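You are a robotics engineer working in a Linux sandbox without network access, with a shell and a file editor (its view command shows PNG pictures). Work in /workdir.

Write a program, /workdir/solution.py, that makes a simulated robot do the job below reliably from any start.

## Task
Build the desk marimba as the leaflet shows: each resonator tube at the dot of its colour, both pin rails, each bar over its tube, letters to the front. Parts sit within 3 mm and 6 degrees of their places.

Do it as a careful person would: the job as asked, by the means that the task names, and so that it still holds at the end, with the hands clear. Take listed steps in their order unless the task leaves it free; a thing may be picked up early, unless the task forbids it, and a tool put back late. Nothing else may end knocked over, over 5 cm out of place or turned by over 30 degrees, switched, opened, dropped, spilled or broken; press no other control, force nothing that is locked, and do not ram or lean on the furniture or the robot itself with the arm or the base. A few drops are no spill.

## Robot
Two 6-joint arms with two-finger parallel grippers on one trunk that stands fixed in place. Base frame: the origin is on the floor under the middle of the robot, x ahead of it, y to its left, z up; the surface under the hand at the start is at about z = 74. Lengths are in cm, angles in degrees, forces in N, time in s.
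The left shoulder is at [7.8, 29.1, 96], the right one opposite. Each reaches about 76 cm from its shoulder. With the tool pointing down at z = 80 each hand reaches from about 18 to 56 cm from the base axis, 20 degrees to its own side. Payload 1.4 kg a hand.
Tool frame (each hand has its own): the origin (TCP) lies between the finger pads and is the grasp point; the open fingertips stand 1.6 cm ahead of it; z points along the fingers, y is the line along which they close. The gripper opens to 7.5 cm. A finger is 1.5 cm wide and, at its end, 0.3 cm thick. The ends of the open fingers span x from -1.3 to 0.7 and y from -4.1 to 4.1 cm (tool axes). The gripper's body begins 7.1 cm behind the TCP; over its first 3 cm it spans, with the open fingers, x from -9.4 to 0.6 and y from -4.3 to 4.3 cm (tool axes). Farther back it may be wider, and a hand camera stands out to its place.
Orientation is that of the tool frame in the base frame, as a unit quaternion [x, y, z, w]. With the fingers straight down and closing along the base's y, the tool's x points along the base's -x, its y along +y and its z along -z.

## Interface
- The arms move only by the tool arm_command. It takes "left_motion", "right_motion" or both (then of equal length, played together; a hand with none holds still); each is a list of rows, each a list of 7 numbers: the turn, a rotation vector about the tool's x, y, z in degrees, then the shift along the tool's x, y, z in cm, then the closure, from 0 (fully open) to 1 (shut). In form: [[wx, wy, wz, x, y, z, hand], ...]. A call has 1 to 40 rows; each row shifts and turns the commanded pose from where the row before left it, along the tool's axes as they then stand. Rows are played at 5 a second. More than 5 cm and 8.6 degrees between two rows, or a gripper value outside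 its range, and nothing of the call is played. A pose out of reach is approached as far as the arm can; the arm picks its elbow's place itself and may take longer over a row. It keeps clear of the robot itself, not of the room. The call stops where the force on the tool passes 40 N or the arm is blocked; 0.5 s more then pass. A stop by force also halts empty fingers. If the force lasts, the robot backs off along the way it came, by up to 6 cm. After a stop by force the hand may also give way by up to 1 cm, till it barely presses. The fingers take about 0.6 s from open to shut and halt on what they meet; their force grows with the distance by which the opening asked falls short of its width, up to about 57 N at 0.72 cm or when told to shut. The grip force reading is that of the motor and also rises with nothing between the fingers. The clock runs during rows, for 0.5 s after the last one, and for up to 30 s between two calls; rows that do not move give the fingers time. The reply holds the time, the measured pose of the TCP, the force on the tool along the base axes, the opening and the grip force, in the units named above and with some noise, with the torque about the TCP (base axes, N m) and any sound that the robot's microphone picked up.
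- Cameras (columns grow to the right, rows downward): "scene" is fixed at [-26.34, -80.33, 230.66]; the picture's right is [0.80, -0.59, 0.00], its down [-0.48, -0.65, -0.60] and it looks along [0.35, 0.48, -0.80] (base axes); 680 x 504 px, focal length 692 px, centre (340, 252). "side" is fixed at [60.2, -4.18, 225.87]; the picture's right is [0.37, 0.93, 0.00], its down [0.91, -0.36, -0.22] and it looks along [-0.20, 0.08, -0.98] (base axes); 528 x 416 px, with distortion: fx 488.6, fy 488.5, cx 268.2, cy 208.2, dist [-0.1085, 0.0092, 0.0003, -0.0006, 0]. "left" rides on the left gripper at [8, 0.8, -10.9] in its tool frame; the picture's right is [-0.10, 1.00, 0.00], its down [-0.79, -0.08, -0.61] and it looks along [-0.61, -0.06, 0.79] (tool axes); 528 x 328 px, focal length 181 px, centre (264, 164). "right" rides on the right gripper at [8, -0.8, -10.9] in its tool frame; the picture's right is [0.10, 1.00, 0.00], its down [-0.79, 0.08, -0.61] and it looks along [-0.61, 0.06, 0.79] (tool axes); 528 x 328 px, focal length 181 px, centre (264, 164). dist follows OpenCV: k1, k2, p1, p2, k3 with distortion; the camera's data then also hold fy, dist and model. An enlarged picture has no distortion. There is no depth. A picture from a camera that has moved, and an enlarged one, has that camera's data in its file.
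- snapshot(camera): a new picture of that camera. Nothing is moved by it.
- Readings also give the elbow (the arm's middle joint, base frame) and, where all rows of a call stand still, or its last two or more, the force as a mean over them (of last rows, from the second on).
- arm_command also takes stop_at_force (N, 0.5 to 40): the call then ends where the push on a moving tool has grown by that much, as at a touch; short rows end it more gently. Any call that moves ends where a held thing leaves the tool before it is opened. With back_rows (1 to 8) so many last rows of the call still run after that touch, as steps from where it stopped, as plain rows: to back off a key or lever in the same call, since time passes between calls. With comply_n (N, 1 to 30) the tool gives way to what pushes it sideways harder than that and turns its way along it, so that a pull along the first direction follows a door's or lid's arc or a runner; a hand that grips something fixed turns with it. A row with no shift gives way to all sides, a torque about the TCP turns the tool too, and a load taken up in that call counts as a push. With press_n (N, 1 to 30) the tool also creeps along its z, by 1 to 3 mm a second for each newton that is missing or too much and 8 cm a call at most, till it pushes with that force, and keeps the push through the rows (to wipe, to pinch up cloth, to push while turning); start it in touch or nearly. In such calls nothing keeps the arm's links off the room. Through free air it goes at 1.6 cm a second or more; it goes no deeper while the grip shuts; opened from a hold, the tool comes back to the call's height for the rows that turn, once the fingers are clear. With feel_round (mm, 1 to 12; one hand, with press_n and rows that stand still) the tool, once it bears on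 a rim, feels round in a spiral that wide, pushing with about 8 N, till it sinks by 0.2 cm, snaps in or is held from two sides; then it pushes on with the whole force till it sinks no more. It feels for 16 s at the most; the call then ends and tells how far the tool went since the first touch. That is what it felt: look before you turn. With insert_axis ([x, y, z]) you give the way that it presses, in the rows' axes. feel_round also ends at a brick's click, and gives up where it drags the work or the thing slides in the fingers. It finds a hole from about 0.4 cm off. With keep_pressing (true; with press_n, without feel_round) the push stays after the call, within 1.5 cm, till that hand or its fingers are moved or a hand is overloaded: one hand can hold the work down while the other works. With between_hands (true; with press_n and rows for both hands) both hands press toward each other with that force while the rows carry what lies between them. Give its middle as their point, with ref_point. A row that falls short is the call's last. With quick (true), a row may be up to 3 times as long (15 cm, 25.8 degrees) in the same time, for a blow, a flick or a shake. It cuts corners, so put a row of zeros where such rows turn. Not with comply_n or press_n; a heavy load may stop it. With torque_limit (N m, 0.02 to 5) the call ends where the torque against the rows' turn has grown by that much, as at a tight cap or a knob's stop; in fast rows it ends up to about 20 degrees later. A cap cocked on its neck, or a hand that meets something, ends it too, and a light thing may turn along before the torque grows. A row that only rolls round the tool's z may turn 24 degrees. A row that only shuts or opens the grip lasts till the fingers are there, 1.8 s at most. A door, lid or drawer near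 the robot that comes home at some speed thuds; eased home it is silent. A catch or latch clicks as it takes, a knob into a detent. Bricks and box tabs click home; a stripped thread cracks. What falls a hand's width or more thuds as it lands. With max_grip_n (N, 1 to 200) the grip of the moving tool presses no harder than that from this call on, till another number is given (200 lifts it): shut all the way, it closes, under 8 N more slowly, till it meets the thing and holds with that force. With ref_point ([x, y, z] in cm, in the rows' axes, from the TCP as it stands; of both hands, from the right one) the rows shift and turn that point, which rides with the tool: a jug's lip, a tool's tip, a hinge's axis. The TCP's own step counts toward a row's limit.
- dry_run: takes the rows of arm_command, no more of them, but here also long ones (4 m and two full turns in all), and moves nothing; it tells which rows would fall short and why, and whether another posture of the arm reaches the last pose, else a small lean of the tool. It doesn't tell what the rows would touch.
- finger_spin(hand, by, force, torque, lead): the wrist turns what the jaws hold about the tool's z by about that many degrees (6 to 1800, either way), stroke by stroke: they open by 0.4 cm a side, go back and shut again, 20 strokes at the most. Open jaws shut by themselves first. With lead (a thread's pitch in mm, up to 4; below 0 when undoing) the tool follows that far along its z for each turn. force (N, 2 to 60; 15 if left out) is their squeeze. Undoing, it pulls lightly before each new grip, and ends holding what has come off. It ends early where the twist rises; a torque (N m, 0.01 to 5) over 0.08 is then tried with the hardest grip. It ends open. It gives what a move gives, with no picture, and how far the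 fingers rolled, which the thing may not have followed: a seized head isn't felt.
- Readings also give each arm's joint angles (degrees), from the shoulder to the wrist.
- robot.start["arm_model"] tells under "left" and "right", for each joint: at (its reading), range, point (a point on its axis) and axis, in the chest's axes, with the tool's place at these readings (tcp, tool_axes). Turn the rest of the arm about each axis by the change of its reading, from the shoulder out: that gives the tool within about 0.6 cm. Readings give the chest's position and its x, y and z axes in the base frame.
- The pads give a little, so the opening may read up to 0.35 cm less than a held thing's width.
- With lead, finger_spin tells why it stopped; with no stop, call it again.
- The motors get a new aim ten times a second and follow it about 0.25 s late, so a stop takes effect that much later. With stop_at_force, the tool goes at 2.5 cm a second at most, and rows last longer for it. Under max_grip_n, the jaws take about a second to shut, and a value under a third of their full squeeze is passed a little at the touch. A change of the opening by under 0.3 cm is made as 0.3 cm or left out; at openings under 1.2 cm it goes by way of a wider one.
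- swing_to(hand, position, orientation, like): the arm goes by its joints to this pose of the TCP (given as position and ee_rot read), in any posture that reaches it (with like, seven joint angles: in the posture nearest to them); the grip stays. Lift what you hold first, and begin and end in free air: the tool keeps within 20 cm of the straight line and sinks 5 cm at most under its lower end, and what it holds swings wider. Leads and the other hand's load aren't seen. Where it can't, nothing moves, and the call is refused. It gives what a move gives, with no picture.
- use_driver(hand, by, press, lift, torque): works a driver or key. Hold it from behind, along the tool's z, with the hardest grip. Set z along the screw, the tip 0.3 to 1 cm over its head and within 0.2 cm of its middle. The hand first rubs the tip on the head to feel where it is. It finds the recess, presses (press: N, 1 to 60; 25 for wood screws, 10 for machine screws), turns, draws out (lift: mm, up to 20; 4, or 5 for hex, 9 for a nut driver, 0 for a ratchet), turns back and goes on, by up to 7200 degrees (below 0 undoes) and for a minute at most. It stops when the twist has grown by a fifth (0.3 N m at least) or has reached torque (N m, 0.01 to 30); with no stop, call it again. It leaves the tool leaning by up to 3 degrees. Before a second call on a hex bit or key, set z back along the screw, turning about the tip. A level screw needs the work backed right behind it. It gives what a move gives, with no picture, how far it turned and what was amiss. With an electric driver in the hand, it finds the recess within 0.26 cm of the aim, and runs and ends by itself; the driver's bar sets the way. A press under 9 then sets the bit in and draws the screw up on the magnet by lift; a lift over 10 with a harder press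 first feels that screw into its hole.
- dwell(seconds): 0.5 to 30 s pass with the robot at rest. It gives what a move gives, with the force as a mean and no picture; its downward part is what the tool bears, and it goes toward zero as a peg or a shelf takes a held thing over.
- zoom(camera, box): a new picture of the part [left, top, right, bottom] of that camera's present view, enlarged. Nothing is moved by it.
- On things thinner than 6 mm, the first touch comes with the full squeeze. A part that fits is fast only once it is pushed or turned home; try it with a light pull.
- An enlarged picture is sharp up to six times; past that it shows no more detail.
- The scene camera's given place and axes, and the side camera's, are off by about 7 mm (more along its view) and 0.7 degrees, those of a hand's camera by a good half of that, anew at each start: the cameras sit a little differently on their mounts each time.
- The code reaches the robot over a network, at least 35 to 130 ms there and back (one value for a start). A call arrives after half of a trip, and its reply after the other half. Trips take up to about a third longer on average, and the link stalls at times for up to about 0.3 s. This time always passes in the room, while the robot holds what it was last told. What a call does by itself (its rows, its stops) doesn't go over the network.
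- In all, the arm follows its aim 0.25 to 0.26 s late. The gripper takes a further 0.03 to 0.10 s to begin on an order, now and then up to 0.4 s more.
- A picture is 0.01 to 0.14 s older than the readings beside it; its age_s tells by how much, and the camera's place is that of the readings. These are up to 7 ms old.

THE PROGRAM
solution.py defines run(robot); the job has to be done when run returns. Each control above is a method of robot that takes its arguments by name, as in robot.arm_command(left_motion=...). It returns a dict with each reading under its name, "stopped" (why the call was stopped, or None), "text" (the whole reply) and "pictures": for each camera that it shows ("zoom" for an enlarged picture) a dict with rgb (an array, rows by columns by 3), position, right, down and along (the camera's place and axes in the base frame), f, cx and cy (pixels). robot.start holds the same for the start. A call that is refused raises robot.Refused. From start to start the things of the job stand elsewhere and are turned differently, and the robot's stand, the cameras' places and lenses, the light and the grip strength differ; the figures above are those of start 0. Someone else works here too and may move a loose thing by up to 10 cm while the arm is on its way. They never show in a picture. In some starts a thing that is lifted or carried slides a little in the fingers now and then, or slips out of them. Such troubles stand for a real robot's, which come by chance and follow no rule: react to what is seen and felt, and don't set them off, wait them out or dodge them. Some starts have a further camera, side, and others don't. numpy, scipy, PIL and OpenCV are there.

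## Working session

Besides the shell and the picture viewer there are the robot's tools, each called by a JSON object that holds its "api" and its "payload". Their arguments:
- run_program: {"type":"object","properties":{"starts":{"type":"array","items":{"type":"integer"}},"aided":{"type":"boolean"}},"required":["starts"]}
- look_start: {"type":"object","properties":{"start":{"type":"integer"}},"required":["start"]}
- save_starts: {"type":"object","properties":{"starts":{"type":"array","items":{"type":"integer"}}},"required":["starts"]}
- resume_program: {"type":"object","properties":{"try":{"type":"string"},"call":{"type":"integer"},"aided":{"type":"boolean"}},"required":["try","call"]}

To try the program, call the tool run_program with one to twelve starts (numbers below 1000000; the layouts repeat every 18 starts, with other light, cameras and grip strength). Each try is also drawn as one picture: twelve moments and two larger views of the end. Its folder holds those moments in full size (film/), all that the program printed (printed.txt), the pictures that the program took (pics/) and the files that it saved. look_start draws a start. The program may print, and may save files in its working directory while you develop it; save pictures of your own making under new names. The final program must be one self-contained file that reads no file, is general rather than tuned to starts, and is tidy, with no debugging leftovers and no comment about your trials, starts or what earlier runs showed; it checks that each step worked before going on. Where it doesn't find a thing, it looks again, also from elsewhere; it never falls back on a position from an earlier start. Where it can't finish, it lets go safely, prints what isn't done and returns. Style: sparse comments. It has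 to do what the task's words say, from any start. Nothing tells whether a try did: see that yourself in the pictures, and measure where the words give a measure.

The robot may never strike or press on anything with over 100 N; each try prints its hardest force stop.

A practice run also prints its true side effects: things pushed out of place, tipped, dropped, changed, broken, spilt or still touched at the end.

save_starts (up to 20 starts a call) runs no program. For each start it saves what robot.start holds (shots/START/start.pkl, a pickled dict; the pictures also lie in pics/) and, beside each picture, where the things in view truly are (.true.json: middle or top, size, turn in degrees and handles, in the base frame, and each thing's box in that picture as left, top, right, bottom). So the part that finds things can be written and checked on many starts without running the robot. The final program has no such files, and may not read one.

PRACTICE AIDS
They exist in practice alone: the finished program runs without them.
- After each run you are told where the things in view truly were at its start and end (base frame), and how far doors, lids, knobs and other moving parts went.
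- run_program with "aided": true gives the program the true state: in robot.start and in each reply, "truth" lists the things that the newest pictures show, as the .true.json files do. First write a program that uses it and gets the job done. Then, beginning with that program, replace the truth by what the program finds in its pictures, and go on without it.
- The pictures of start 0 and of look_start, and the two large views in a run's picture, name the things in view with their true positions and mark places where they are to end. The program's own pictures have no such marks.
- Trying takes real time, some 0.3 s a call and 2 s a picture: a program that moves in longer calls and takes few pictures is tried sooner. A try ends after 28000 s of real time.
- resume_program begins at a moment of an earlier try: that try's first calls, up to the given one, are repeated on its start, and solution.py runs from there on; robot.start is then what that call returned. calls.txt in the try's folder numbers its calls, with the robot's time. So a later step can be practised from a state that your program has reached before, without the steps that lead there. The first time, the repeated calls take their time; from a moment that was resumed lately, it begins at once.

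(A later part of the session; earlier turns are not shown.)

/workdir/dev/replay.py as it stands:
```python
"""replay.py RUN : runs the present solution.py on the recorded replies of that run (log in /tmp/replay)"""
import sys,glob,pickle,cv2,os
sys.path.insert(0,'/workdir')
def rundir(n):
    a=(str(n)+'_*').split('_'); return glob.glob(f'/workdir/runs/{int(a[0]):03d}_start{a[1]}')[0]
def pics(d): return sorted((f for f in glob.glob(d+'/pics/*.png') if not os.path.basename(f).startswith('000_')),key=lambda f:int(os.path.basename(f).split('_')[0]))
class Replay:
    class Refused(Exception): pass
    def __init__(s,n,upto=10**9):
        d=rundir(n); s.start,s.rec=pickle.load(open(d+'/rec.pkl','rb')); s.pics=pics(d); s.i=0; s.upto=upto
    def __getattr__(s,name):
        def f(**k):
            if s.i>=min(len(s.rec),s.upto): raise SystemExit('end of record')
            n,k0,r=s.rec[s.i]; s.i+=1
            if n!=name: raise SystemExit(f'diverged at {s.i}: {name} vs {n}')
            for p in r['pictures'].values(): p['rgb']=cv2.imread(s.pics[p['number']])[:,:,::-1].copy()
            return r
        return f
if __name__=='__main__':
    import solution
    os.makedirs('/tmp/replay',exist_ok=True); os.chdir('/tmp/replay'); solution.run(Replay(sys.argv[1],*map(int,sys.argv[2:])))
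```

{"api": "run_program", "payload": {"starts": [225,226,227,228,229,230,231,232,233,234,235,236]}}

```text
start 225: the program ran to its end; ended at 1130 s after 785 calls; force stops 0; side effects: none; picture: runs/032_start225/film.png
truly, at the start (base frame, cm): marimba frame middle [47.8, -1.9, 78.9], turned -91.0 degrees; resonator tube middle [23.8, 36.2, 77.7], turned -101.0 degrees; tone bar middle [45.5, -30.1, 74.7], turned -91.0 degrees; resonator tube middle [23.1, -33.2, 77.2], turned -82.0 degrees; tone bar middle [52.2, 29.7, 74.7], turned -83.0 degrees; resonator tube middle [30.3, 23.7, 76.8], turned -91.0 degrees; tone bar middle [44.2, 36.5, 74.7], turned -89.0 degrees; resonator tube middle [38.9, -45.2, 76.6], turned -97.0 degrees; tone bar middle [55.1, -47.3, 74.7], turned -113.0 degrees; resonator tube middle [30.1, 35.6, 76.3], turned -113.0 degrees; tone bar middle [45.6, -24.4, 74.7], turned -87.0 degrees; resonator tube middle [32.0, -22.2, 76.0], turned -86.0 degrees; tone bar middle [44.8, 45.6, 74.7], turned -76.0 degrees; resonator tube middle [23.0, 25.4, 75.7], turned -96.0 degrees; tone bar middle [47.3, 22.0, 74.7], turned -84.0 degrees; resonator tube middle [24.8, -39.6, 75.6], turned -113.0 degrees
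truly, at the end (base frame, cm): marimba frame middle [47.8, -1.9, 78.9], turned -91.0 degrees; resonator tube middle [48.0, 12.4, 79.1], turned -137.0 degrees; tone bar middle [48.3, 12.6, 84.4], turned -91.0 degrees; resonator tube middle [48.1, 8.4, 79.6], turned -77.0 degrees; tone bar middle [48.1, 8.5, 84.4], turned -91.0 degrees; resonator tube middle [47.9, 4.4, 80.0], turned -97.0 degrees; tone bar middle [47.9, 4.4, 84.4], turned -91.0 degrees; resonator tube middle [47.7, 0.1, 80.1], turned -16.0 degrees; tone bar middle [47.9, 0.3, 84.4], turned -91.0 degrees; resonator tube middle [47.8, -3.9, 80.5], turned 132.0 degrees; tone bar middle [47.8, -3.8, 84.4], turned -91.0 degrees; resonator tube middle [47.6, -8.1, 80.8], turned -25.0 degrees; tone bar middle [47.6, -7.9, 84.4], turned -91.0 degrees; resonator tube middle [47.5, -12.1, 81.0], turned -64.0 degrees; tone bar middle [47.4, -12.1, 84.4], turned -91.0 degrees; resonator tube middle [47.4, -16.3, 81.2], turned 41.0 degrees
The marimba is built.

start 226: the program ran to its end; ended at 986 s after 656 calls; force stops 0; side effects: none; picture: runs/032_start226/film.png
truly, at the start (base frame, cm): marimba frame middle [48.6, -0.5, 78.9], turned -84.0 degrees; resonator tube middle [34.5, 33.7, 77.7], turned -95.0 degrees; tone bar middle [42.7, -31.3, 74.7], turned -94.0 degrees; resonator tube middle [22.8, -24.1, 77.2], turned -84.0 degrees; tone bar middle [48.6, 30.0, 74.7], turned -91.0 degrees; resonator tube middle [34.0, 25.5, 76.8], turned -94.0 degrees; tone bar middle [49.2, 36.3, 74.7], turned -89.0 degrees; resonator tube middle [27.9, -48.1, 76.6], turned -124.0 degrees; tone bar middle [48.1, -44.1, 74.7], turned -79.0 degrees; resonator tube middle [24.8,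 42.1, 76.3], turned -126.0 degrees; tone bar middle [42.6, -23.3, 74.7], turned -89.0 degrees; resonator tube middle [28.6, -24.7, 76.0], turned -102.0 degrees; tone bar middle [49.8, 46.4, 74.7], turned -80.0 degrees; resonator tube middle [28.0, 24.6, 75.7], turned -96.0 degrees; tone bar middle [50.4, 22.6, 74.7], turned -89.0 degrees; resonator tube middle [25.5, -38.1, 75.6], turned -53.0 degrees
truly, at the end (base frame, cm): marimba frame middle [48.6, -0.5, 78.9], turned -84.0 degrees; resonator tube middle [47.1, 13.9, 79.1], turned -155.0 degrees; tone bar middle [47.2, 14.0, 84.4], turned -84.0 degrees; resonator tube middle [47.4, 9.8, 79.6], turned -114.0 degrees; tone bar middle [47.5, 9.9, 84.4], turned -84.0 degrees; resonator tube middle [48.0, 5.7, 80.0], turned -142.0 degrees; tone bar middle [48.0, 5.8, 84.4], turned -84.0 degrees; resonator tube middle [48.4, 1.5, 80.1], turned 3.0 degrees; tone bar middle [48.4, 1.7, 84.4], turned -84.0 degrees; resonator tube middle [48.9, -2.5, 80.5], turned 100.0 degrees; tone bar middle [48.7, -2.4, 84.4], turned -84.0 degrees; resonator tube middle [49.3, -6.7, 80.8], turned -100.0 degrees; tone bar middle [49.2, -6.4, 84.4], turned -84.0 degrees; resonator tube middle [49.8, -10.7, 81.0], turned -81.0 degrees; tone bar middle [49.6, -10.5, 84.4], turned -84.0 degrees; resonator tube middle [50.2, -14.8, 81.2], turned 96.0 degrees
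The marimba is built.

start 227: the program ran to its end; ended at 1037 s after 661 calls; force stops 0; side effects: none; picture: runs/032_start227/film.png
truly, at the start (base frame, cm): marimba frame middle [44.4, 0.7, 78.9], turned -102.0 degrees; resonator tube middle [19.6, 36.2, 77.7], turned -80.0 degrees; tone bar middle [41.1, -30.2, 74.7], turned -94.0 degrees; resonator tube middle [25.5, -31.4, 77.2], turned -77.0 degrees; tone bar middle [40.1, 30.5, 74.7], turned -88.0 degrees; resonator tube middle [27.6, 24.2, 76.8], turned -97.0 degrees; tone bar middle [37.5, 36.9, 74.7], turned -94.0 degrees; resonator tube middle [34.1, -47.4, 76.6], turned -86.0 degrees; tone bar middle [50.3, -45.4, 74.7], turned -84.0 degrees; resonator tube middle [26.5, 45.7, 76.3], turned -83.0 degrees; tone bar middle [42.5, -23.2, 74.7], turned -92.0 degrees; resonator tube middle [26.1, -23.5, 76.0], turned -101.0 degrees; tone bar middle [41.6, 47.6, 74.7], turned -105.0 degrees; resonator tube middle [19.6, 25.8, 75.7], turned -83.0 degrees; tone bar middle [40.0, 24.9, 74.7], turned -90.0 degrees; resonator tube middle [27.0, -39.9, 75.6], turned -74.0 degrees
truly, at the end (base frame, cm): marimba frame middle [44.4, 0.7, 78.9], turned -102.0 degrees; resonator tube middle [47.5, 14.8, 79.1], turned 172.0 degrees; tone bar middle [47.5, 14.9, 84.4], turned -102.0 degrees; resonator tube middle [46.6, 10.8, 79.6], turned -98.0 degrees; tone bar middle [46.6, 10.9, 84.4], turned -102.0 degrees; resonator tube middle [45.8, 6.8, 80.0], turned -152.0 degrees; tone bar middle [45.8, 6.9, 84.4], turned -102.0 degrees; resonator tube middle [44.8, 2.7, 80.1], turned 1.0 degrees; tone bar middle [44.8, 2.9, 84.4], turned -102.0 degrees; resonator tube middle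 [43.9, -1.2, 80.5], turned 131.0 degrees; tone bar middle [44.0, -1.1, 84.4], turned -102.0 degrees; tone bar middle [43.2, -5.1, 84.4], turned -102.0 degrees; resonator tube middle [42.2, -9.4, 81.0], turned 154.0 degrees; tone bar middle [42.3, -9.1, 84.4], turned -102.0 degrees; resonator tube middle [41.3, -13.3, 81.2], turned 41.0 degrees; tone bar middle [41.4, -13.2, 84.4], turned -102.0 degrees
purple tube: the place of the purple tube is out of reach
The marimba is built.

start 228: the program ran to its end; ended at 986 s after 679 calls; force stops 0; side effects: none; picture: runs/032_start228/film.png
truly, at the start (base frame, cm): marimba frame middle [47.9, -0.7, 78.9], turned -87.0 degrees; resonator tube middle [23.9, 36.3, 77.7], turned -86.0 degrees; tone bar middle [45.5, -31.1, 74.7], turned -85.0 degrees; resonator tube middle [23.0, -22.6, 77.2], turned -80.0 degrees; tone bar middle [44.3, 29.7, 74.7], turned -93.0 degrees; resonator tube middle [30.0, 22.8, 76.8], turned -70.0 degrees; tone bar middle [42.7, 35.8, 74.7], turned -91.0 degrees; resonator tube middle [33.4, -44.5, 76.6], turned -70.0 degrees; tone bar middle [47.6, -45.3, 74.7], turned -103.0 degrees; resonator tube middle [32.3, 42.2, 76.3], turned -79.0 degrees; tone bar middle [50.0, -23.3, 74.7], turned -89.0 degrees; resonator tube middle [35.4, -20.7, 76.0], turned -106.0 degrees; tone bar middle [45.9, 43.7, 74.7], turned -86.0 degrees; resonator tube middle [26.7, 29.5, 75.7], turned -114.0 degrees; tone bar middle [48.6, 23.8, 74.7], turned -93.0 degrees; resonator tube middle [30.4, -38.0, 75.6], turned -83.0 degrees
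truly, at the end (base frame, cm): marimba frame middle [47.9, -0.7, 78.9], turned -87.0 degrees; resonator tube middle [47.1, 13.7, 79.1], turned 173.0 degrees; tone bar middle [47.1, 13.8, 84.4], turned -87.0 degrees; resonator tube middle [47.3, 9.6, 79.6], turned -28.0 degrees; tone bar middle [47.4, 9.7, 84.4], turned -87.0 degrees; resonator tube middle [47.6, 5.5, 80.0], turned -84.0 degrees; tone bar middle [47.6, 5.6, 84.4], turned -87.0 degrees; resonator tube middle [47.7, 1.2, 80.1], turned 19.0 degrees; tone bar middle [47.7, 1.5, 84.4], turned -87.0 degrees; resonator tube middle [48.0, -2.7, 80.5], turned -175.0 degrees; tone bar middle [48.0, -2.6, 84.4], turned -87.0 degrees; resonator tube middle [48.2, -6.9, 80.8], turned -65.0 degrees; tone bar middle [48.2, -6.7, 84.4], turned -87.0 degrees; resonator tube middle [48.6, -11.0, 81.0], turned -102.0 degrees; tone bar middle [48.4, -10.8, 84.4], turned -87.0 degrees; resonator tube middle [48.5, -15.1, 81.2], turned 22.0 degrees
The marimba is built.

start 229: the program ran to its end; ended at 968 s after 663 calls; force stops 0; side effects: none; picture: runs/032_start229/film.png
truly, at the start (base frame, cm): marimba frame middle [39.8, 9.8, 78.9], turned -94.0 degrees; resonator tube middle [21.0, 47.4, 77.7], turned -89.0 degrees; tone bar middle [44.1, -21.1, 74.7], turned -85.0 degrees; resonator tube middle [27.4, -21.2, 77.2], turned -91.0 degrees; tone bar middle [40.0, 39.0, 74.7], turned -88.0 degrees; resonator tube middle [19.5, 30.5, 76.8], turned -104.0 degrees; tone bar middle [37.5, 46.5, 74.7], turned -94.0 degrees; resonator tube middle [28.0, -38.5, 76.6], turned -112.0 degrees; tone bar middle [47.8, -33.5, 74.7], turned -94.0 degrees; resonator tube middle [18.0,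 54.4, 76.3], turned -103.0 degrees; tone bar middle [48.2, -13.8, 74.7], turned -94.0 degrees; resonator tube middle [32.1, -14.5, 76.0], turned -82.0 degrees; tone bar middle [37.4, 55.0, 74.7], turned -73.0 degrees; resonator tube middle [22.5, 37.5, 75.7], turned -76.0 degrees; tone bar middle [39.5, 33.5, 74.7], turned -90.0 degrees; resonator tube middle [20.0, -25.9, 75.6], turned -127.0 degrees
truly, at the end (base frame, cm): marimba frame middle [39.8, 9.8, 78.9], turned -94.0 degrees; resonator tube middle [40.7, 24.1, 79.1], turned 161.0 degrees; tone bar middle [40.7, 24.3, 84.4], turned -94.0 degrees; resonator tube middle [40.4, 20.0, 79.6], turned 162.0 degrees; tone bar middle [40.5, 20.2, 84.4], turned -94.0 degrees; resonator tube middle [40.3, 16.0, 80.0], turned 179.0 degrees; tone bar middle [40.2, 16.1, 84.4], turned -94.0 degrees; resonator tube middle [39.8, 11.7, 80.1], turned 14.0 degrees; tone bar middle [39.9, 12.0, 84.4], turned -94.0 degrees; resonator tube middle [39.6, 7.8, 80.5], turned -157.0 degrees; tone bar middle [39.6, 7.9, 84.4], turned -94.0 degrees; resonator tube middle [39.4, 3.6, 80.8], turned -24.0 degrees; tone bar middle [39.4, 3.8, 84.4], turned -94.0 degrees; resonator tube middle [39.0, -0.4, 81.0], turned -120.0 degrees; tone bar middle [39.1, -0.3, 84.4], turned -94.0 degrees; resonator tube middle [38.7, -4.5, 81.2], turned 176.0 degrees
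The marimba is built.

start 230: the program ran to its end; ended at 997 s after 690 calls; force stops 0; side effects: none; picture: runs/032_start230/film.png
truly, at the start (base frame, cm): marimba frame middle [49.2, 8.9, 78.9], turned -97.0 degrees; resonator tube middle [41.7, 48.1, 77.7], turned -67.0 degrees; tone bar middle [48.4, -21.7, 74.7], turned -87.0 degrees; resonator tube middle [33.6, -21.1, 77.2], turned -102.0 degrees; tone bar middle [52.9, 39.2, 74.7], turned -90.0 degrees; resonator tube middle [32.3, 33.4, 76.8], turned -102.0 degrees; tone bar middle [58.4, 47.0, 74.7], turned -93.0 degrees; resonator tube middle [33.0, -38.3, 76.6], turned -84.0 degrees; tone bar middle [46.8, -38.0, 74.7], turned -115.0 degrees; resonator tube middle [31.8, 51.4, 76.3], turned -66.0 degrees; tone bar middle [49.7, -15.3, 74.7], turned -92.0 degrees; resonator tube middle [31.5, -13.8, 76.0], turned -100.0 degrees; tone bar middle [53.0, 57.4, 74.7], turned -70.0 degrees; resonator tube middle [35.3, 39.8, 75.7], turned -103.0 degrees; tone bar middle [51.0, 32.3, 74.7], turned -96.0 degrees; resonator tube middle [28.6, -29.9, 75.6], turned -89.0 degrees
truly, at the end (base frame, cm): marimba frame middle [49.2, 8.9, 78.9], turned -97.0 degrees; resonator tube middle [50.8, 23.2, 79.1], turned -161.0 degrees; tone bar middle [51.1, 23.3, 84.4], turned -97.0 degrees; resonator tube middle [50.3, 19.1, 79.6], turned -114.0 degrees; tone bar middle [50.4, 19.2, 84.4], turned -97.0 degrees; resonator tube middle [49.9, 15.1, 80.0], turned -174.0 degrees; tone bar middle [50.0, 15.1, 84.4], turned -97.0 degrees; resonator tube middle [49.4, 10.8, 80.1], turned 1.0 degrees; tone bar middle [49.5, 11.1, 84.4], turned -97.0 degrees; resonator tube middle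 [48.9, 6.9, 80.5], turned -174.0 degrees; tone bar middle [49.0, 7.0, 84.4], turned -97.0 degrees; resonator tube middle [48.5, 2.9, 80.8], turned -111.0 degrees; tone bar middle [48.6, 2.9, 84.4], turned -97.0 degrees; resonator tube middle [48.0, -1.2, 81.0], turned 161.0 degrees; tone bar middle [48.1, -1.1, 84.4], turned -97.0 degrees; resonator tube middle [47.6, -5.3, 81.2], turned 25.0 degrees
The marimba is built.

start 231: the program ran to its end; ended at 1289 s after 826 calls; force stops 0; side effects: none; picture: runs/032_start231/film.png
truly, at the start (base frame, cm): marimba frame middle [50.5, 10.4, 78.9], turned 102.0 degrees; resonator tube middle [36.7, 53.2, 77.7], turned -97.0 degrees; tone bar middle [50.3, -20.7, 74.7], turned -86.0 degrees; resonator tube middle [29.4, -22.0, 77.2], turned -86.0 degrees; tone bar middle [45.2, 40.3, 74.7], turned -94.0 degrees; resonator tube middle [30.8, 33.6, 76.8], turned -105.0 degrees; tone bar middle [44.6, 46.1, 74.7], turned -89.0 degrees; resonator tube middle [29.3, -38.9, 76.6], turned -87.0 degrees; tone bar middle [42.7, -36.1, 74.7], turned -114.0 degrees; resonator tube middle [28.6, 51.3, 76.3], turned -63.0 degrees; tone bar middle [44.5, -12.9, 74.7], turned -92.0 degrees; resonator tube middle [31.6, -15.3, 76.0], turned -87.0 degrees; tone bar middle [50.1, 56.3, 74.7], turned -75.0 degrees; resonator tube middle [24.2, 35.8, 75.7], turned -112.0 degrees; tone bar middle [44.5, 33.5, 74.7], turned -90.0 degrees; resonator tube middle [23.9, -22.5, 75.6], turned -90.0 degrees
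truly, at the end (base frame, cm): marimba frame middle [50.5, 10.4, 78.9], turned 102.0 degrees; resonator tube middle [53.7, -3.5, 79.1], turned -168.0 degrees; tone bar middle [53.7, -3.7, 84.4], turned 102.0 degrees; resonator tube middle [52.9, 0.3, 79.6], turned 57.0 degrees; tone bar middle [52.7, 0.3, 84.4], turned 102.0 degrees; resonator tube middle [51.9, 4.5, 80.0], turned 166.0 degrees; tone bar middle [51.8, 4.3, 84.4], turned 102.0 degrees; resonator tube middle [50.9, 8.3, 80.1], turned -32.0 degrees; tone bar middle [51.1, 8.3, 84.4], turned 102.0 degrees; resonator tube middle [50.1, 12.5, 80.5], turned -166.0 degrees; tone bar middle [50.1, 12.3, 84.4], turned 102.0 degrees; tone bar middle [49.3, 16.3, 84.4], turned 102.0 degrees; resonator tube middle [48.2, 20.5, 81.0], turned 106.0 degrees; tone bar middle [48.4, 20.3, 84.4], turned 102.0 degrees; resonator tube middle [47.3, 24.5, 81.2], turned -93.0 degrees; tone bar middle [47.4, 24.4, 84.4], turned 102.0 degrees
The marimba is built.

start 232: the program ran to its end; ended at 974 s after 679 calls; force stops 0; side effects: none; picture: runs/032_start232/film.png
truly, at the start (base frame, cm): marimba frame middle [43.2, 16.1, 78.9], turned -84.0 degrees; resonator tube middle [27.1, 52.5, 77.7], turned -94.0 degrees; tone bar middle [46.0, -16.5, 74.7], turned -88.0 degrees; resonator tube middle [29.6, -7.8, 77.2], turned -74.0 degrees; tone bar middle [38.7, 44.2, 74.7], turned -88.0 degrees; resonator tube middle [20.1, 36.8, 76.8], turned -115.0 degrees; tone bar middle [44.7, 50.2, 74.7], turned -85.0 degrees; resonator tube middle [23.6, -29.8, 76.6], turned -71.0 degrees; tone bar middle [42.2, -31.6, 74.7], turned -97.0 degrees; resonator tube middle [22.5, 59.3, 76.3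], turned -124.0 degrees; tone bar middle [44.8, -8.7, 74.7], turned -92.0 degrees; resonator tube middle [22.8, -9.8, 76.0], turned -66.0 degrees; tone bar middle [36.3, 62.6, 74.7], turned -107.0 degrees; resonator tube middle [23.1, 45.0, 75.7], turned -102.0 degrees; tone bar middle [39.5, 38.5, 74.7], turned -90.0 degrees; resonator tube middle [28.4, -20.9, 75.6], turned -100.0 degrees
truly, at the end (base frame, cm): marimba frame middle [43.2, 16.1, 78.9], turned -84.0 degrees; resonator tube middle [41.6, 30.2, 79.1], turned 169.0 degrees; tone bar middle [41.6, 30.5, 84.4], turned -84.0 degrees; resonator tube middle [42.0, 26.3, 79.6], turned -67.0 degrees; tone bar middle [42.1, 26.4, 84.4], turned -84.0 degrees; resonator tube middle [42.6, 22.2, 80.0], turned -173.0 degrees; tone bar middle [42.6, 22.3, 84.4], turned -84.0 degrees; resonator tube middle [42.9, 18.2, 80.1], turned 9.0 degrees; tone bar middle [43.0, 18.3, 84.4], turned -84.0 degrees; resonator tube middle [43.3, 14.1, 80.5], turned 117.0 degrees; tone bar middle [43.3, 14.2, 84.4], turned -84.0 degrees; resonator tube middle [43.8, 10.0, 80.8], turned -72.0 degrees; tone bar middle [43.9, 10.0, 84.4], turned -85.0 degrees; resonator tube middle [44.2, 6.0, 81.0], turned -147.0 degrees; tone bar middle [44.2, 6.0, 84.4], turned -84.0 degrees; resonator tube middle [44.9, 1.8, 81.2], turned -74.0 degrees
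The marimba is built.

start 233: the program ran to its end; ended at 1144 s after 783 calls; force stops 0; side effects: none; picture: runs/032_start233/film.png
truly, at the start (base frame, cm): marimba frame middle [48.8, -5.3, 78.9], turned -92.0 degrees; resonator tube middle [30.4, 31.7, 77.7], turned -93.0 degrees; tone bar middle [48.6, -35.4, 74.7], turned -96.0 degrees; resonator tube middle [33.3, -36.3, 77.2], turned -53.0 degrees; tone bar middle [53.4, 24.2, 74.7], turned -88.0 degrees; resonator tube middle [35.5, 18.4, 76.8], turned -67.0 degrees; tone bar middle [50.2, 31.2, 74.7], turned -92.0 degrees; resonator tube middle [39.7, -54.3, 76.6], turned -77.0 degrees; tone bar middle [57.4, -51.5, 74.7], turned -106.0 degrees; resonator tube middle [35.7, 39.6, 76.3], turned -69.0 degrees; tone bar middle [50.0, -27.7, 74.7], turned -91.0 degrees; resonator tube middle [36.9, -27.3, 76.0], turned -88.0 degrees; tone bar middle [56.1, 41.0, 74.7], turned -64.0 degrees; resonator tube middle [27.5, 23.2, 75.7], turned -91.0 degrees; tone bar middle [49.6, 17.3, 74.7], turned -93.0 degrees; resonator tube middle [34.8, -42.4, 75.6], turned -91.0 degrees
truly, at the end (base frame, cm): marimba frame middle [48.8, -5.3, 78.9], turned -92.0 degrees; resonator tube middle [49.3, 9.1, 79.1], turned -164.0 degrees; tone bar middle [49.1, 9.2, 84.4], turned -92.0 degrees; resonator tube middle [49.1, 5.0, 79.6], turned 45.0 degrees; tone bar middle [49.1, 5.1, 84.4], turned -92.0 degrees; resonator tube middle [48.9, 0.9, 80.0], turned -108.0 degrees; tone bar middle [49.0, 1.0, 84.4], turned -92.0 degrees; resonator tube middle [48.8, -3.3, 80.1], turned 13.0 degrees; tone bar middle [48.8, -3.1, 84.4], turned -92.0 degrees; resonator tube middle [48.8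, -7.3, 80.5], turned -147.0 degrees; tone bar middle [48.8, -7.2, 84.4], turned -92.0 degrees; resonator tube middle [48.7, -11.5, 80.8], turned -32.0 degrees; tone bar middle [48.6, -11.3, 84.4], turned -92.0 degrees; resonator tube middle [48.6, -15.7, 81.0], turned -107.0 degrees; tone bar middle [48.4, -15.4, 84.4], turned -92.0 degrees; resonator tube middle [48.4, -19.7, 81.2], turned 0.0 degrees
front rail: the front rail slipped out
front rail: the front rail slipped out
red bar: the red bar slipped out
orange bar: the orange bar slipped out
The marimba is built.

start 234: the program ran to its end; ended at 1616 s after 1021 calls; force stops 0; side effects: none; picture: runs/032_start234/film.png
truly, at the start (base frame, cm): marimba frame middle [44.8, 10.1, 78.9], turned 86.0 degrees; resonator tube middle [17.8, 45.5, 77.7], turned -97.0 degrees; tone bar middle [39.0, -20.8, 74.7], turned -90.0 degrees; resonator tube middle [32.1, -14.3, 77.2], turned -78.0 degrees; tone bar middle [38.1, 40.0, 74.7], turned -89.0 degrees; resonator tube middle [23.5, 33.5, 76.8], turned -90.0 degrees; tone bar middle [42.7, 45.8, 74.7], turned -88.0 degrees; resonator tube middle [30.9, -30.7, 76.6], turned -103.0 degrees; tone bar middle [39.7, -38.0, 74.7], turned -97.0 degrees; resonator tube middle [21.6, 53.2, 76.3], turned -123.0 degrees; tone bar middle [45.3, -14.0, 74.7], turned -84.0 degrees; resonator tube middle [20.8, -16.0, 76.0], turned -78.0 degrees; tone bar middle [43.2, 55.6, 74.7], turned -77.0 degrees; resonator tube middle [25.9, 45.8, 75.7], turned -69.0 degrees; tone bar middle [35.2, 34.6, 74.7], turned -90.0 degrees; resonator tube middle [19.5, -24.7, 75.6], turned -95.0 degrees
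truly, at the end (base frame, cm): marimba frame middle [44.8, 10.1, 78.9], turned 86.0 degrees; resonator tube middle [43.8, -4.1, 79.1], turned 108.0 degrees; tone bar middle [44.0, -4.3, 84.4], turned 86.0 degrees; resonator tube middle [44.2, -0.2, 79.6], turned -54.0 degrees; tone bar middle [44.1, -0.2, 84.4], turned 86.0 degrees; resonator tube middle [44.4, 4.1, 80.0], turned 123.0 degrees; tone bar middle [44.5, 3.9, 84.4], turned 86.0 degrees; resonator tube middle [44.7, 8.0, 80.1], turned -93.0 degrees; tone bar middle [44.7, 8.0, 84.4], turned 86.0 degrees; resonator tube middle [44.9, 12.3, 80.5], turned 107.0 degrees; tone bar middle [44.9, 12.0, 84.4], turned 86.0 degrees; resonator tube middle [45.2, 16.4, 80.8], turned 177.0 degrees; tone bar middle [45.2, 16.2, 84.4], turned 86.0 degrees; resonator tube middle [45.5, 20.4, 81.0], turned 148.0 degrees; tone bar middle [45.4, 20.2, 84.4], turned 86.0 degrees; resonator tube middle [45.7, 24.5, 81.2], turned -151.0 degrees
blue tube: the blue tube slipped out
purple tube: the purple tube does not go in
yellow bar: the yellow bar slipped out
purple bar: the purple bar slipped out
The marimba is built.

start 235: the program ran to its end; ended at 984 s after 702 calls; force stops 0; side effects: none; picture: runs/032_start235/film.png
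truly, at the start (base frame, cm): marimba frame middle [47.0, 4.7, 78.9], turned -93.0 degrees; resonator tube middle [34.9, 47.9, 77.7], turned -92.0 degrees; tone bar middle [45.9, -26.4, 74.7], turned -86.0 degrees; resonator tube middle [22.9, -17.6, 77.2], turned -100.0 degrees; tone bar middle [46.2, 33.7, 74.7], turned -89.0 degrees; resonator tube middle [25.4, 28.5, 76.8], turned -107.0 degrees; tone bar middle [47.2, 41.1, 74.7], turned -90.0 degrees; resonator tube middle [23.8, -41.7, 76.6], turned -65.0 degrees; tone bar middle [44.8, -41.0, 74.7], turned -79.0 degrees; resonator tube middle [30.8, 40.6, 76.3], turned -75.0 degrees; tone bar middle [44.2, -18.5, 74.7], turned -95.0 degrees; resonator tube middle [31.2, -21.3, 76.0], turned -74.0 degrees; tone bar middle [48.3, 48.2, 74.7], turned -87.0 degrees; resonator tube middle [32.7, 28.0, 75.7], turned -100.0 degrees; tone bar middle [44.5, 28.5, 74.7], turned -90.0 degrees; resonator tube middle [26.8, -34.7, 75.6], turned -102.0 degrees
truly, at the end (base frame, cm): marimba frame middle [47.0, 4.7, 78.9], turned -93.0 degrees; resonator tube middle [47.6, 19.1, 79.1], turned 175.0 degrees; tone bar middle [47.7, 19.2, 84.4], turned -93.0 degrees; resonator tube middle [47.4, 14.9, 79.6], turned -126.0 degrees; tone bar middle [47.3, 15.1, 84.4], turned -93.0 degrees; resonator tube middle [47.2, 11.0, 80.0], turned 158.0 degrees; tone bar middle [47.3, 11.0, 84.4], turned -93.0 degrees; resonator tube middle [47.1, 6.7, 80.1], turned 84.0 degrees; tone bar middle [47.0, 6.9, 84.4], turned -93.0 degrees; resonator tube middle [46.7, 2.7, 80.5], turned -168.0 degrees; tone bar middle [46.8, 2.8, 84.4], turned -93.0 degrees; resonator tube middle [46.8, -1.4, 80.8], turned -35.0 degrees; tone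 bar middle [46.7, -1.3, 84.4], turned -93.0 degrees; tone bar middle [46.5, -5.4, 84.4], turned -93.0 degrees; resonator tube middle [46.4, -9.7, 81.2], turned 26.0 degrees; tone bar middle [46.2, -9.6, 84.4], turned -92.0 degrees
red bar: the red bar is not where it was
The marimba is built.

start 236: the program ran to its end; ended at 1121 s after 772 calls; force stops 0; side effects: none; picture: runs/032_start236/film.png
truly, at the start (base frame, cm): marimba frame middle [47.3, -4.7, 78.9], turned -90.0 degrees; resonator tube middle [30.7, 31.5, 77.7], turned -95.0 degrees; tone bar middle [56.5, -36.2, 74.7], turned -93.0 degrees; resonator tube middle [28.0, -30.2, 77.2], turned -76.0 degrees; tone bar middle [51.7, 25.0, 74.7], turned -94.0 degrees; resonator tube middle [38.5, 18.0, 76.8], turned -84.0 degrees; tone bar middle [49.3, 31.7, 74.7], turned -90.0 degrees; resonator tube middle [39.3, -55.1, 76.6], turned -58.0 degrees; tone bar middle [59.6, -50.7, 74.7], turned -89.0 degrees; resonator tube middle [30.5, 37.3, 76.3], turned -60.0 degrees; tone bar middle [51.5, -28.1, 74.7], turned -98.0 degrees; resonator tube middle [34.6, -32.8, 76.0], turned -109.0 degrees; tone bar middle [47.1, 39.6, 74.7], turned -109.0 degrees; resonator tube middle [29.6, 21.7, 75.7], turned -94.0 degrees; tone bar middle [54.1, 19.1, 74.7], turned -90.0 degrees; resonator tube middle [34.2, -41.2, 75.6], turned -96.0 degrees
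truly, at the end (base frame, cm): marimba frame middle [47.3, -4.7, 78.9], turned -90.0 degrees; resonator tube middle [47.2, 9.7, 79.1], turned 159.0 degrees; tone bar middle [47.1, 9.7, 84.4], turned -89.0 degrees; resonator tube middle [47.1, 5.5, 79.6], turned 36.0 degrees; tone bar middle [47.1, 5.6, 84.4], turned -89.0 degrees; resonator tube middle [47.3, 1.4, 80.0], turned -111.0 degrees; tone bar middle [47.2, 1.6, 84.4], turned -90.0 degrees; resonator tube middle [47.2, -2.8, 80.1], turned 47.0 degrees; tone bar middle [47.2, -2.5, 84.4], turned -90.0 degrees; resonator tube middle [47.4, -6.7, 80.5], turned -171.0 degrees; tone bar middle [47.4, -6.6, 84.4], turned -90.0 degrees; resonator tube middle [47.3, -10.9, 80.8], turned -25.0 degrees; tone bar middle [47.4, -10.7, 84.4], turned -90.0 degrees; resonator tube middle [47.4, -15.0, 81.0], turned -60.0 degrees; tone bar middle [47.3, -14.8, 84.4], turned -90.0 degrees; resonator tube middle [47.5, -19.2, 81.2], turned -3.0 degrees
red tube: the red tube does not go in
The marimba is built.
```

```bash
cd /workdir; dev/lg 32_236 0 900 200 '!!'; dev/lg 32_234 0 1100 200 '!!';  dev/lg 32_235 0 1100 200 '!!'; dev/lg 32_227 0 1100 200 '!!'; dev/lg 32_236 60 150 200 'offsets|BLOCK|!!|travel|grip'
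```

```text
134 !! red tube: the red tube does not go in
772 !! The marimba is built.
238 !! blue tube: the blue tube slipped out
399 !! purple tube: the purple tube does not go in
711 !! yellow bar: the yellow bar slipped out
915 !! purple bar: the purple bar slipped out
1021 !! The marimba is built.
468 !! red bar: the red bar is not where it was
702 !! The marimba is built.
280 !! purple tube: the place of the purple tube is out of reach
661 !! The marimba is built.
62 grip 1.00/52 [-.54 .43 -.] [.02 -.03 .07]
63 travel left (47.3 9.6 94.5 y-59 t11 r-0) off [.18 .22 .23] [-27. 47. 46. 79. -5. 31.]
66 grip .89/73 [-.12 -.01 -.] [. -.07 .02]
66 offsets .79/408 [-.08 -.43 1.42] [-1.05 -.26 -1.08] [-1.8 .1 .3]
68 grip .82/71 [-.06 -.01 .] [-. -. -.01]
68 offsets .79/426 [.07 .01 .26] [.19 .03 -.2] [.5 .6 .4]
70 grip .86/73 [-.72 .02 -.] [.01 -.05 -.02]
70 offsets .78/420 [.16 .02 -.24] [.04 .02 .15] [1.1 -.8 11.]
70 BLOCKED
75 grip .80/74 [-.4 -.04 .] [. -.05 .01]
75 offsets .77/419 [-.08 .03 .17] [-.47 .04 -.05] [.5 . .9]
78 grip .79/73 [-.24 -.04 .] [. -.04 .01]
78 offsets .78/423 [-.02 .01 .32] [-.17 -.25 .04] [-.9 . .4]
80 grip .83/71 [-.8 -.02 .] [. -.06 -.02]
80 offsets .75/421 [.07 .03 -.26] [-.47 -.23 .14] [2.3 -.3 11.2]
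80 BLOCKED
85 grip .69/71 [-1.06 .01 -.] [. -.06 -.04]
85 offsets .75/421 [.01 -.06 .07] [-1.29 .04 -.18] [-3.7 1.8 -1.]
89 grip .81/71 [-.49 -.01 .] [. -.07 .01]
89 offsets .76/423 [-.03 -. .3] [-.68 -.23 .09] [.2 -.3 1.2]
91 grip .79/71 [-.41 -.04 .] [. -.07 .02]
91 offsets .75/421 [-.04 .02 .24] [-.68 -.07 .1] [-1.2 1.3 -.4]
93 grip .65/71 [-.37 -.04 .] [.01 -.07 .02]
93 offsets .79/393 [.12 .05 .38] [-.05 -.04 .04] [-.8 -.1 -.4]
95 grip .79/73 [-1.03 -. -.] [-. -.07 -.02]
95 offsets .75/379 [.16 -.01 -.27] [-.67 -.38 .27] [1.4 .4 10.3]
95 BLOCKED
100 grip .69/73 [-.46 -.04 .] [. -.07 .01]
100 offsets .75/384 [-.18 .1 .26] [-.58 .1 -.14] [. .4 1.2]
104 grip .69/74 [-.32 -.03 .] [. -.07 .02]
104 offsets .78/377 [-.08 -.16 .43] [-.11 .02 .22] [-.9 .4 .4]
108 grip .74/74 [-.28 -.04 .] [. -.06 .02]
108 offsets .76/377 [-.03 .01 .37] [.02 .31 -.35] [.4 -.5 .9]
111 grip .67/77 [-.24 -.04 .] [. -.05 .02]
111 offsets .76/368 [-.02 -.15 .32] [-.11 . -.19] [-1.9 -.1 .8]
115 grip .84/74 [-.16 -.03 .] [. -.04 .01]
115 offsets .77/378 [-.12 -.03 .24] [-.21 -.13 -.23] [-.7 .5 .7]
117 grip .68/76 [-2.68 .06 -.] [. -.02 -.15]
117 offsets .75/386 [.45 .19 -.39] [-1.38 -.17 .06] [1.4 -.7 10.7]
117 BLOCKED
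122 grip .64/75 [-.76 .07 -.] [-. -.05 -.03]
122 offsets .74/380 [-.14 .05 .17] [-.89 .34 -.24] [-.4 -.3 2.]
124 grip .35/76 [-1.61 -.01 -.] [-. .03 -.]
124 grip .64/88 [-9.82 -.27 .05] [. -1.49 .4]
124 offsets .77/380 [-.76 -.54 -.05] [-8.72 -.7 .16] [.3 . 8.3]
124 BLOCKED
128 grip .63/80 [-.15 -.01 .] [.01 -.02 -.]
128 offsets .82/441 [-.05 -.11 .17] [-.33 -.35 -.17] [-1. -.8 .8]
131 grip .72/81 [-.08 -.02 .] [.01 -.02 .]
131 offsets .81/452 [.04 -.07 .29] [.07 .05 .12] [-.2 -.1 .6]
133 grip .60/71 [-2.55 .02 -.] [-.01 -.07 -.02]
133 offsets .80/451 [.44 .12 -.16] [-1.18 -.02 .36] [.7 .7 6.4]
133 BLOCKED
134 !! red tube: the red tube does not go in
135 travel left (47.6 9.2 94.4 y-60 t32 r-1) off [-.03 .08 -.03] [-23. 27. 82. 45. -19. 33.]
136 travel left (35.6 25.8 94.3 y-15 t34 r-0) off [-.24 -.19 .05] [-7. -14. 130. 31. -4. 7.]
137 grip .94/34 [-1.58 -.24 .01] [.03 -.42 .09]
139 grip 1.00/31 [.01 -.03 .] [. -.11 .05]
144 travel left (36.4 25.7 88.8 y-15 t37 r0) off [-.06 -.01 -.05] [-7. -9. 141. 13. -4. 7.]
145 travel left (36.0 30.0 96.0 y50 t10 r0) off [-.03 -.04 .08] [2. 7. 102. 65. 7. -47.]
150 travel left (35.5 26.0 89.6 y24 t10 r0) off [-.11 .18 .11] [-6. 10. 114. 49. 6. -32.]
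```

```bash
cd /workdir; python3 dev/ov.py 32_236 2 1.5 "62" "68" "80" "115" ; dev/lg 32_236 150 190 200 'offsets|BLOCK|!!|travel|grip'
```

```text
150 travel left (35.5 26.0 89.6 y24 t10 r0) off [-.11 .18 .11] [-6. 10. 114. 49. 6. -32.]
159 grip .96/53 [-.69 .31 -.] [-.02 -.02 .1]
160 travel left (47.0 9.4 94.7 y-62 t11 r-1) off [.1 .14 .49] [-27. 46. 45. 79. -6. 33.]
163 grip .90/72 [-.01 .03 -.] [-. -.01 .]
163 offsets .77/437 [.07 -.22 1.42] [-.7 -.38 -1.32] [-1. .3 1.]
167 grip .90/72 [-.06 -.01 .] [-. -. -.]
167 offsets .78/415 [-.12 -.05 .26] [-.08 .01 .33] [-.6 -.3 -.3]
169 grip .89/72 [-. .02 -.] [-. -. .]
169 offsets .82/421 [-.09 .02 .32] [-.11 -.14 .15] [-.1 . -.3]
171 grip .83/72 [-.03 .02 -.] [-. -.01 .]
171 offsets .79/424 [.09 -.06 .31] [-.08 -.03 -.08] [.9 . 1.7]
175 grip .89/72 [.01 .01 .] [-. . -.]
175 offsets .77/415 [-.1 -.08 .19] [-.26 -.14 .06] [-1.6 1.2 .3]
177 grip .85/70 [.03 . .] [-. .01 -.]
177 offsets .76/419 [.07 .12 -.69] [.19 -.13 .09] [-.3 . -.4]
179 grip .89/68 [.02 .01 -.] [. -.04 .04]
179 offsets .73/391 [.02 -.03 -2.31] [.22 -.25 .24] [-1.4 -.1 .9]
181 grip .87/60 [-.03 -.03 .] [-. -.04 .04]
181 offsets .68/380 [-. -.08 -4.] [.36 -.29 .25] [-.4 .3 -.4]
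183 grip 1.00/52 [-.08 -.01 .] [-. -.02 .01]
183 offsets .66/357 [-.01 . -5.43] [-.02 -.17 .26] [-4.2 1.6 .2]
185 grip 1.00/52 [-.08 -. .] [-. -.01 .]
185 offsets .67/360 [-.1 .11 -5.46] [-.57 .62 .11] [.7 -1. 10.6]
189 travel left (26.0 38.0 98.0 y-0 t-0 r0) off [.14 .23 -.15] [19. -2. 109. 74. -1. 20.]
190 travel right (28.1 -30.3 88.9 y57 t27 r0) off [-.43 -.11 -.01] [-9. -15. 139. 44. 23. -63.]
```

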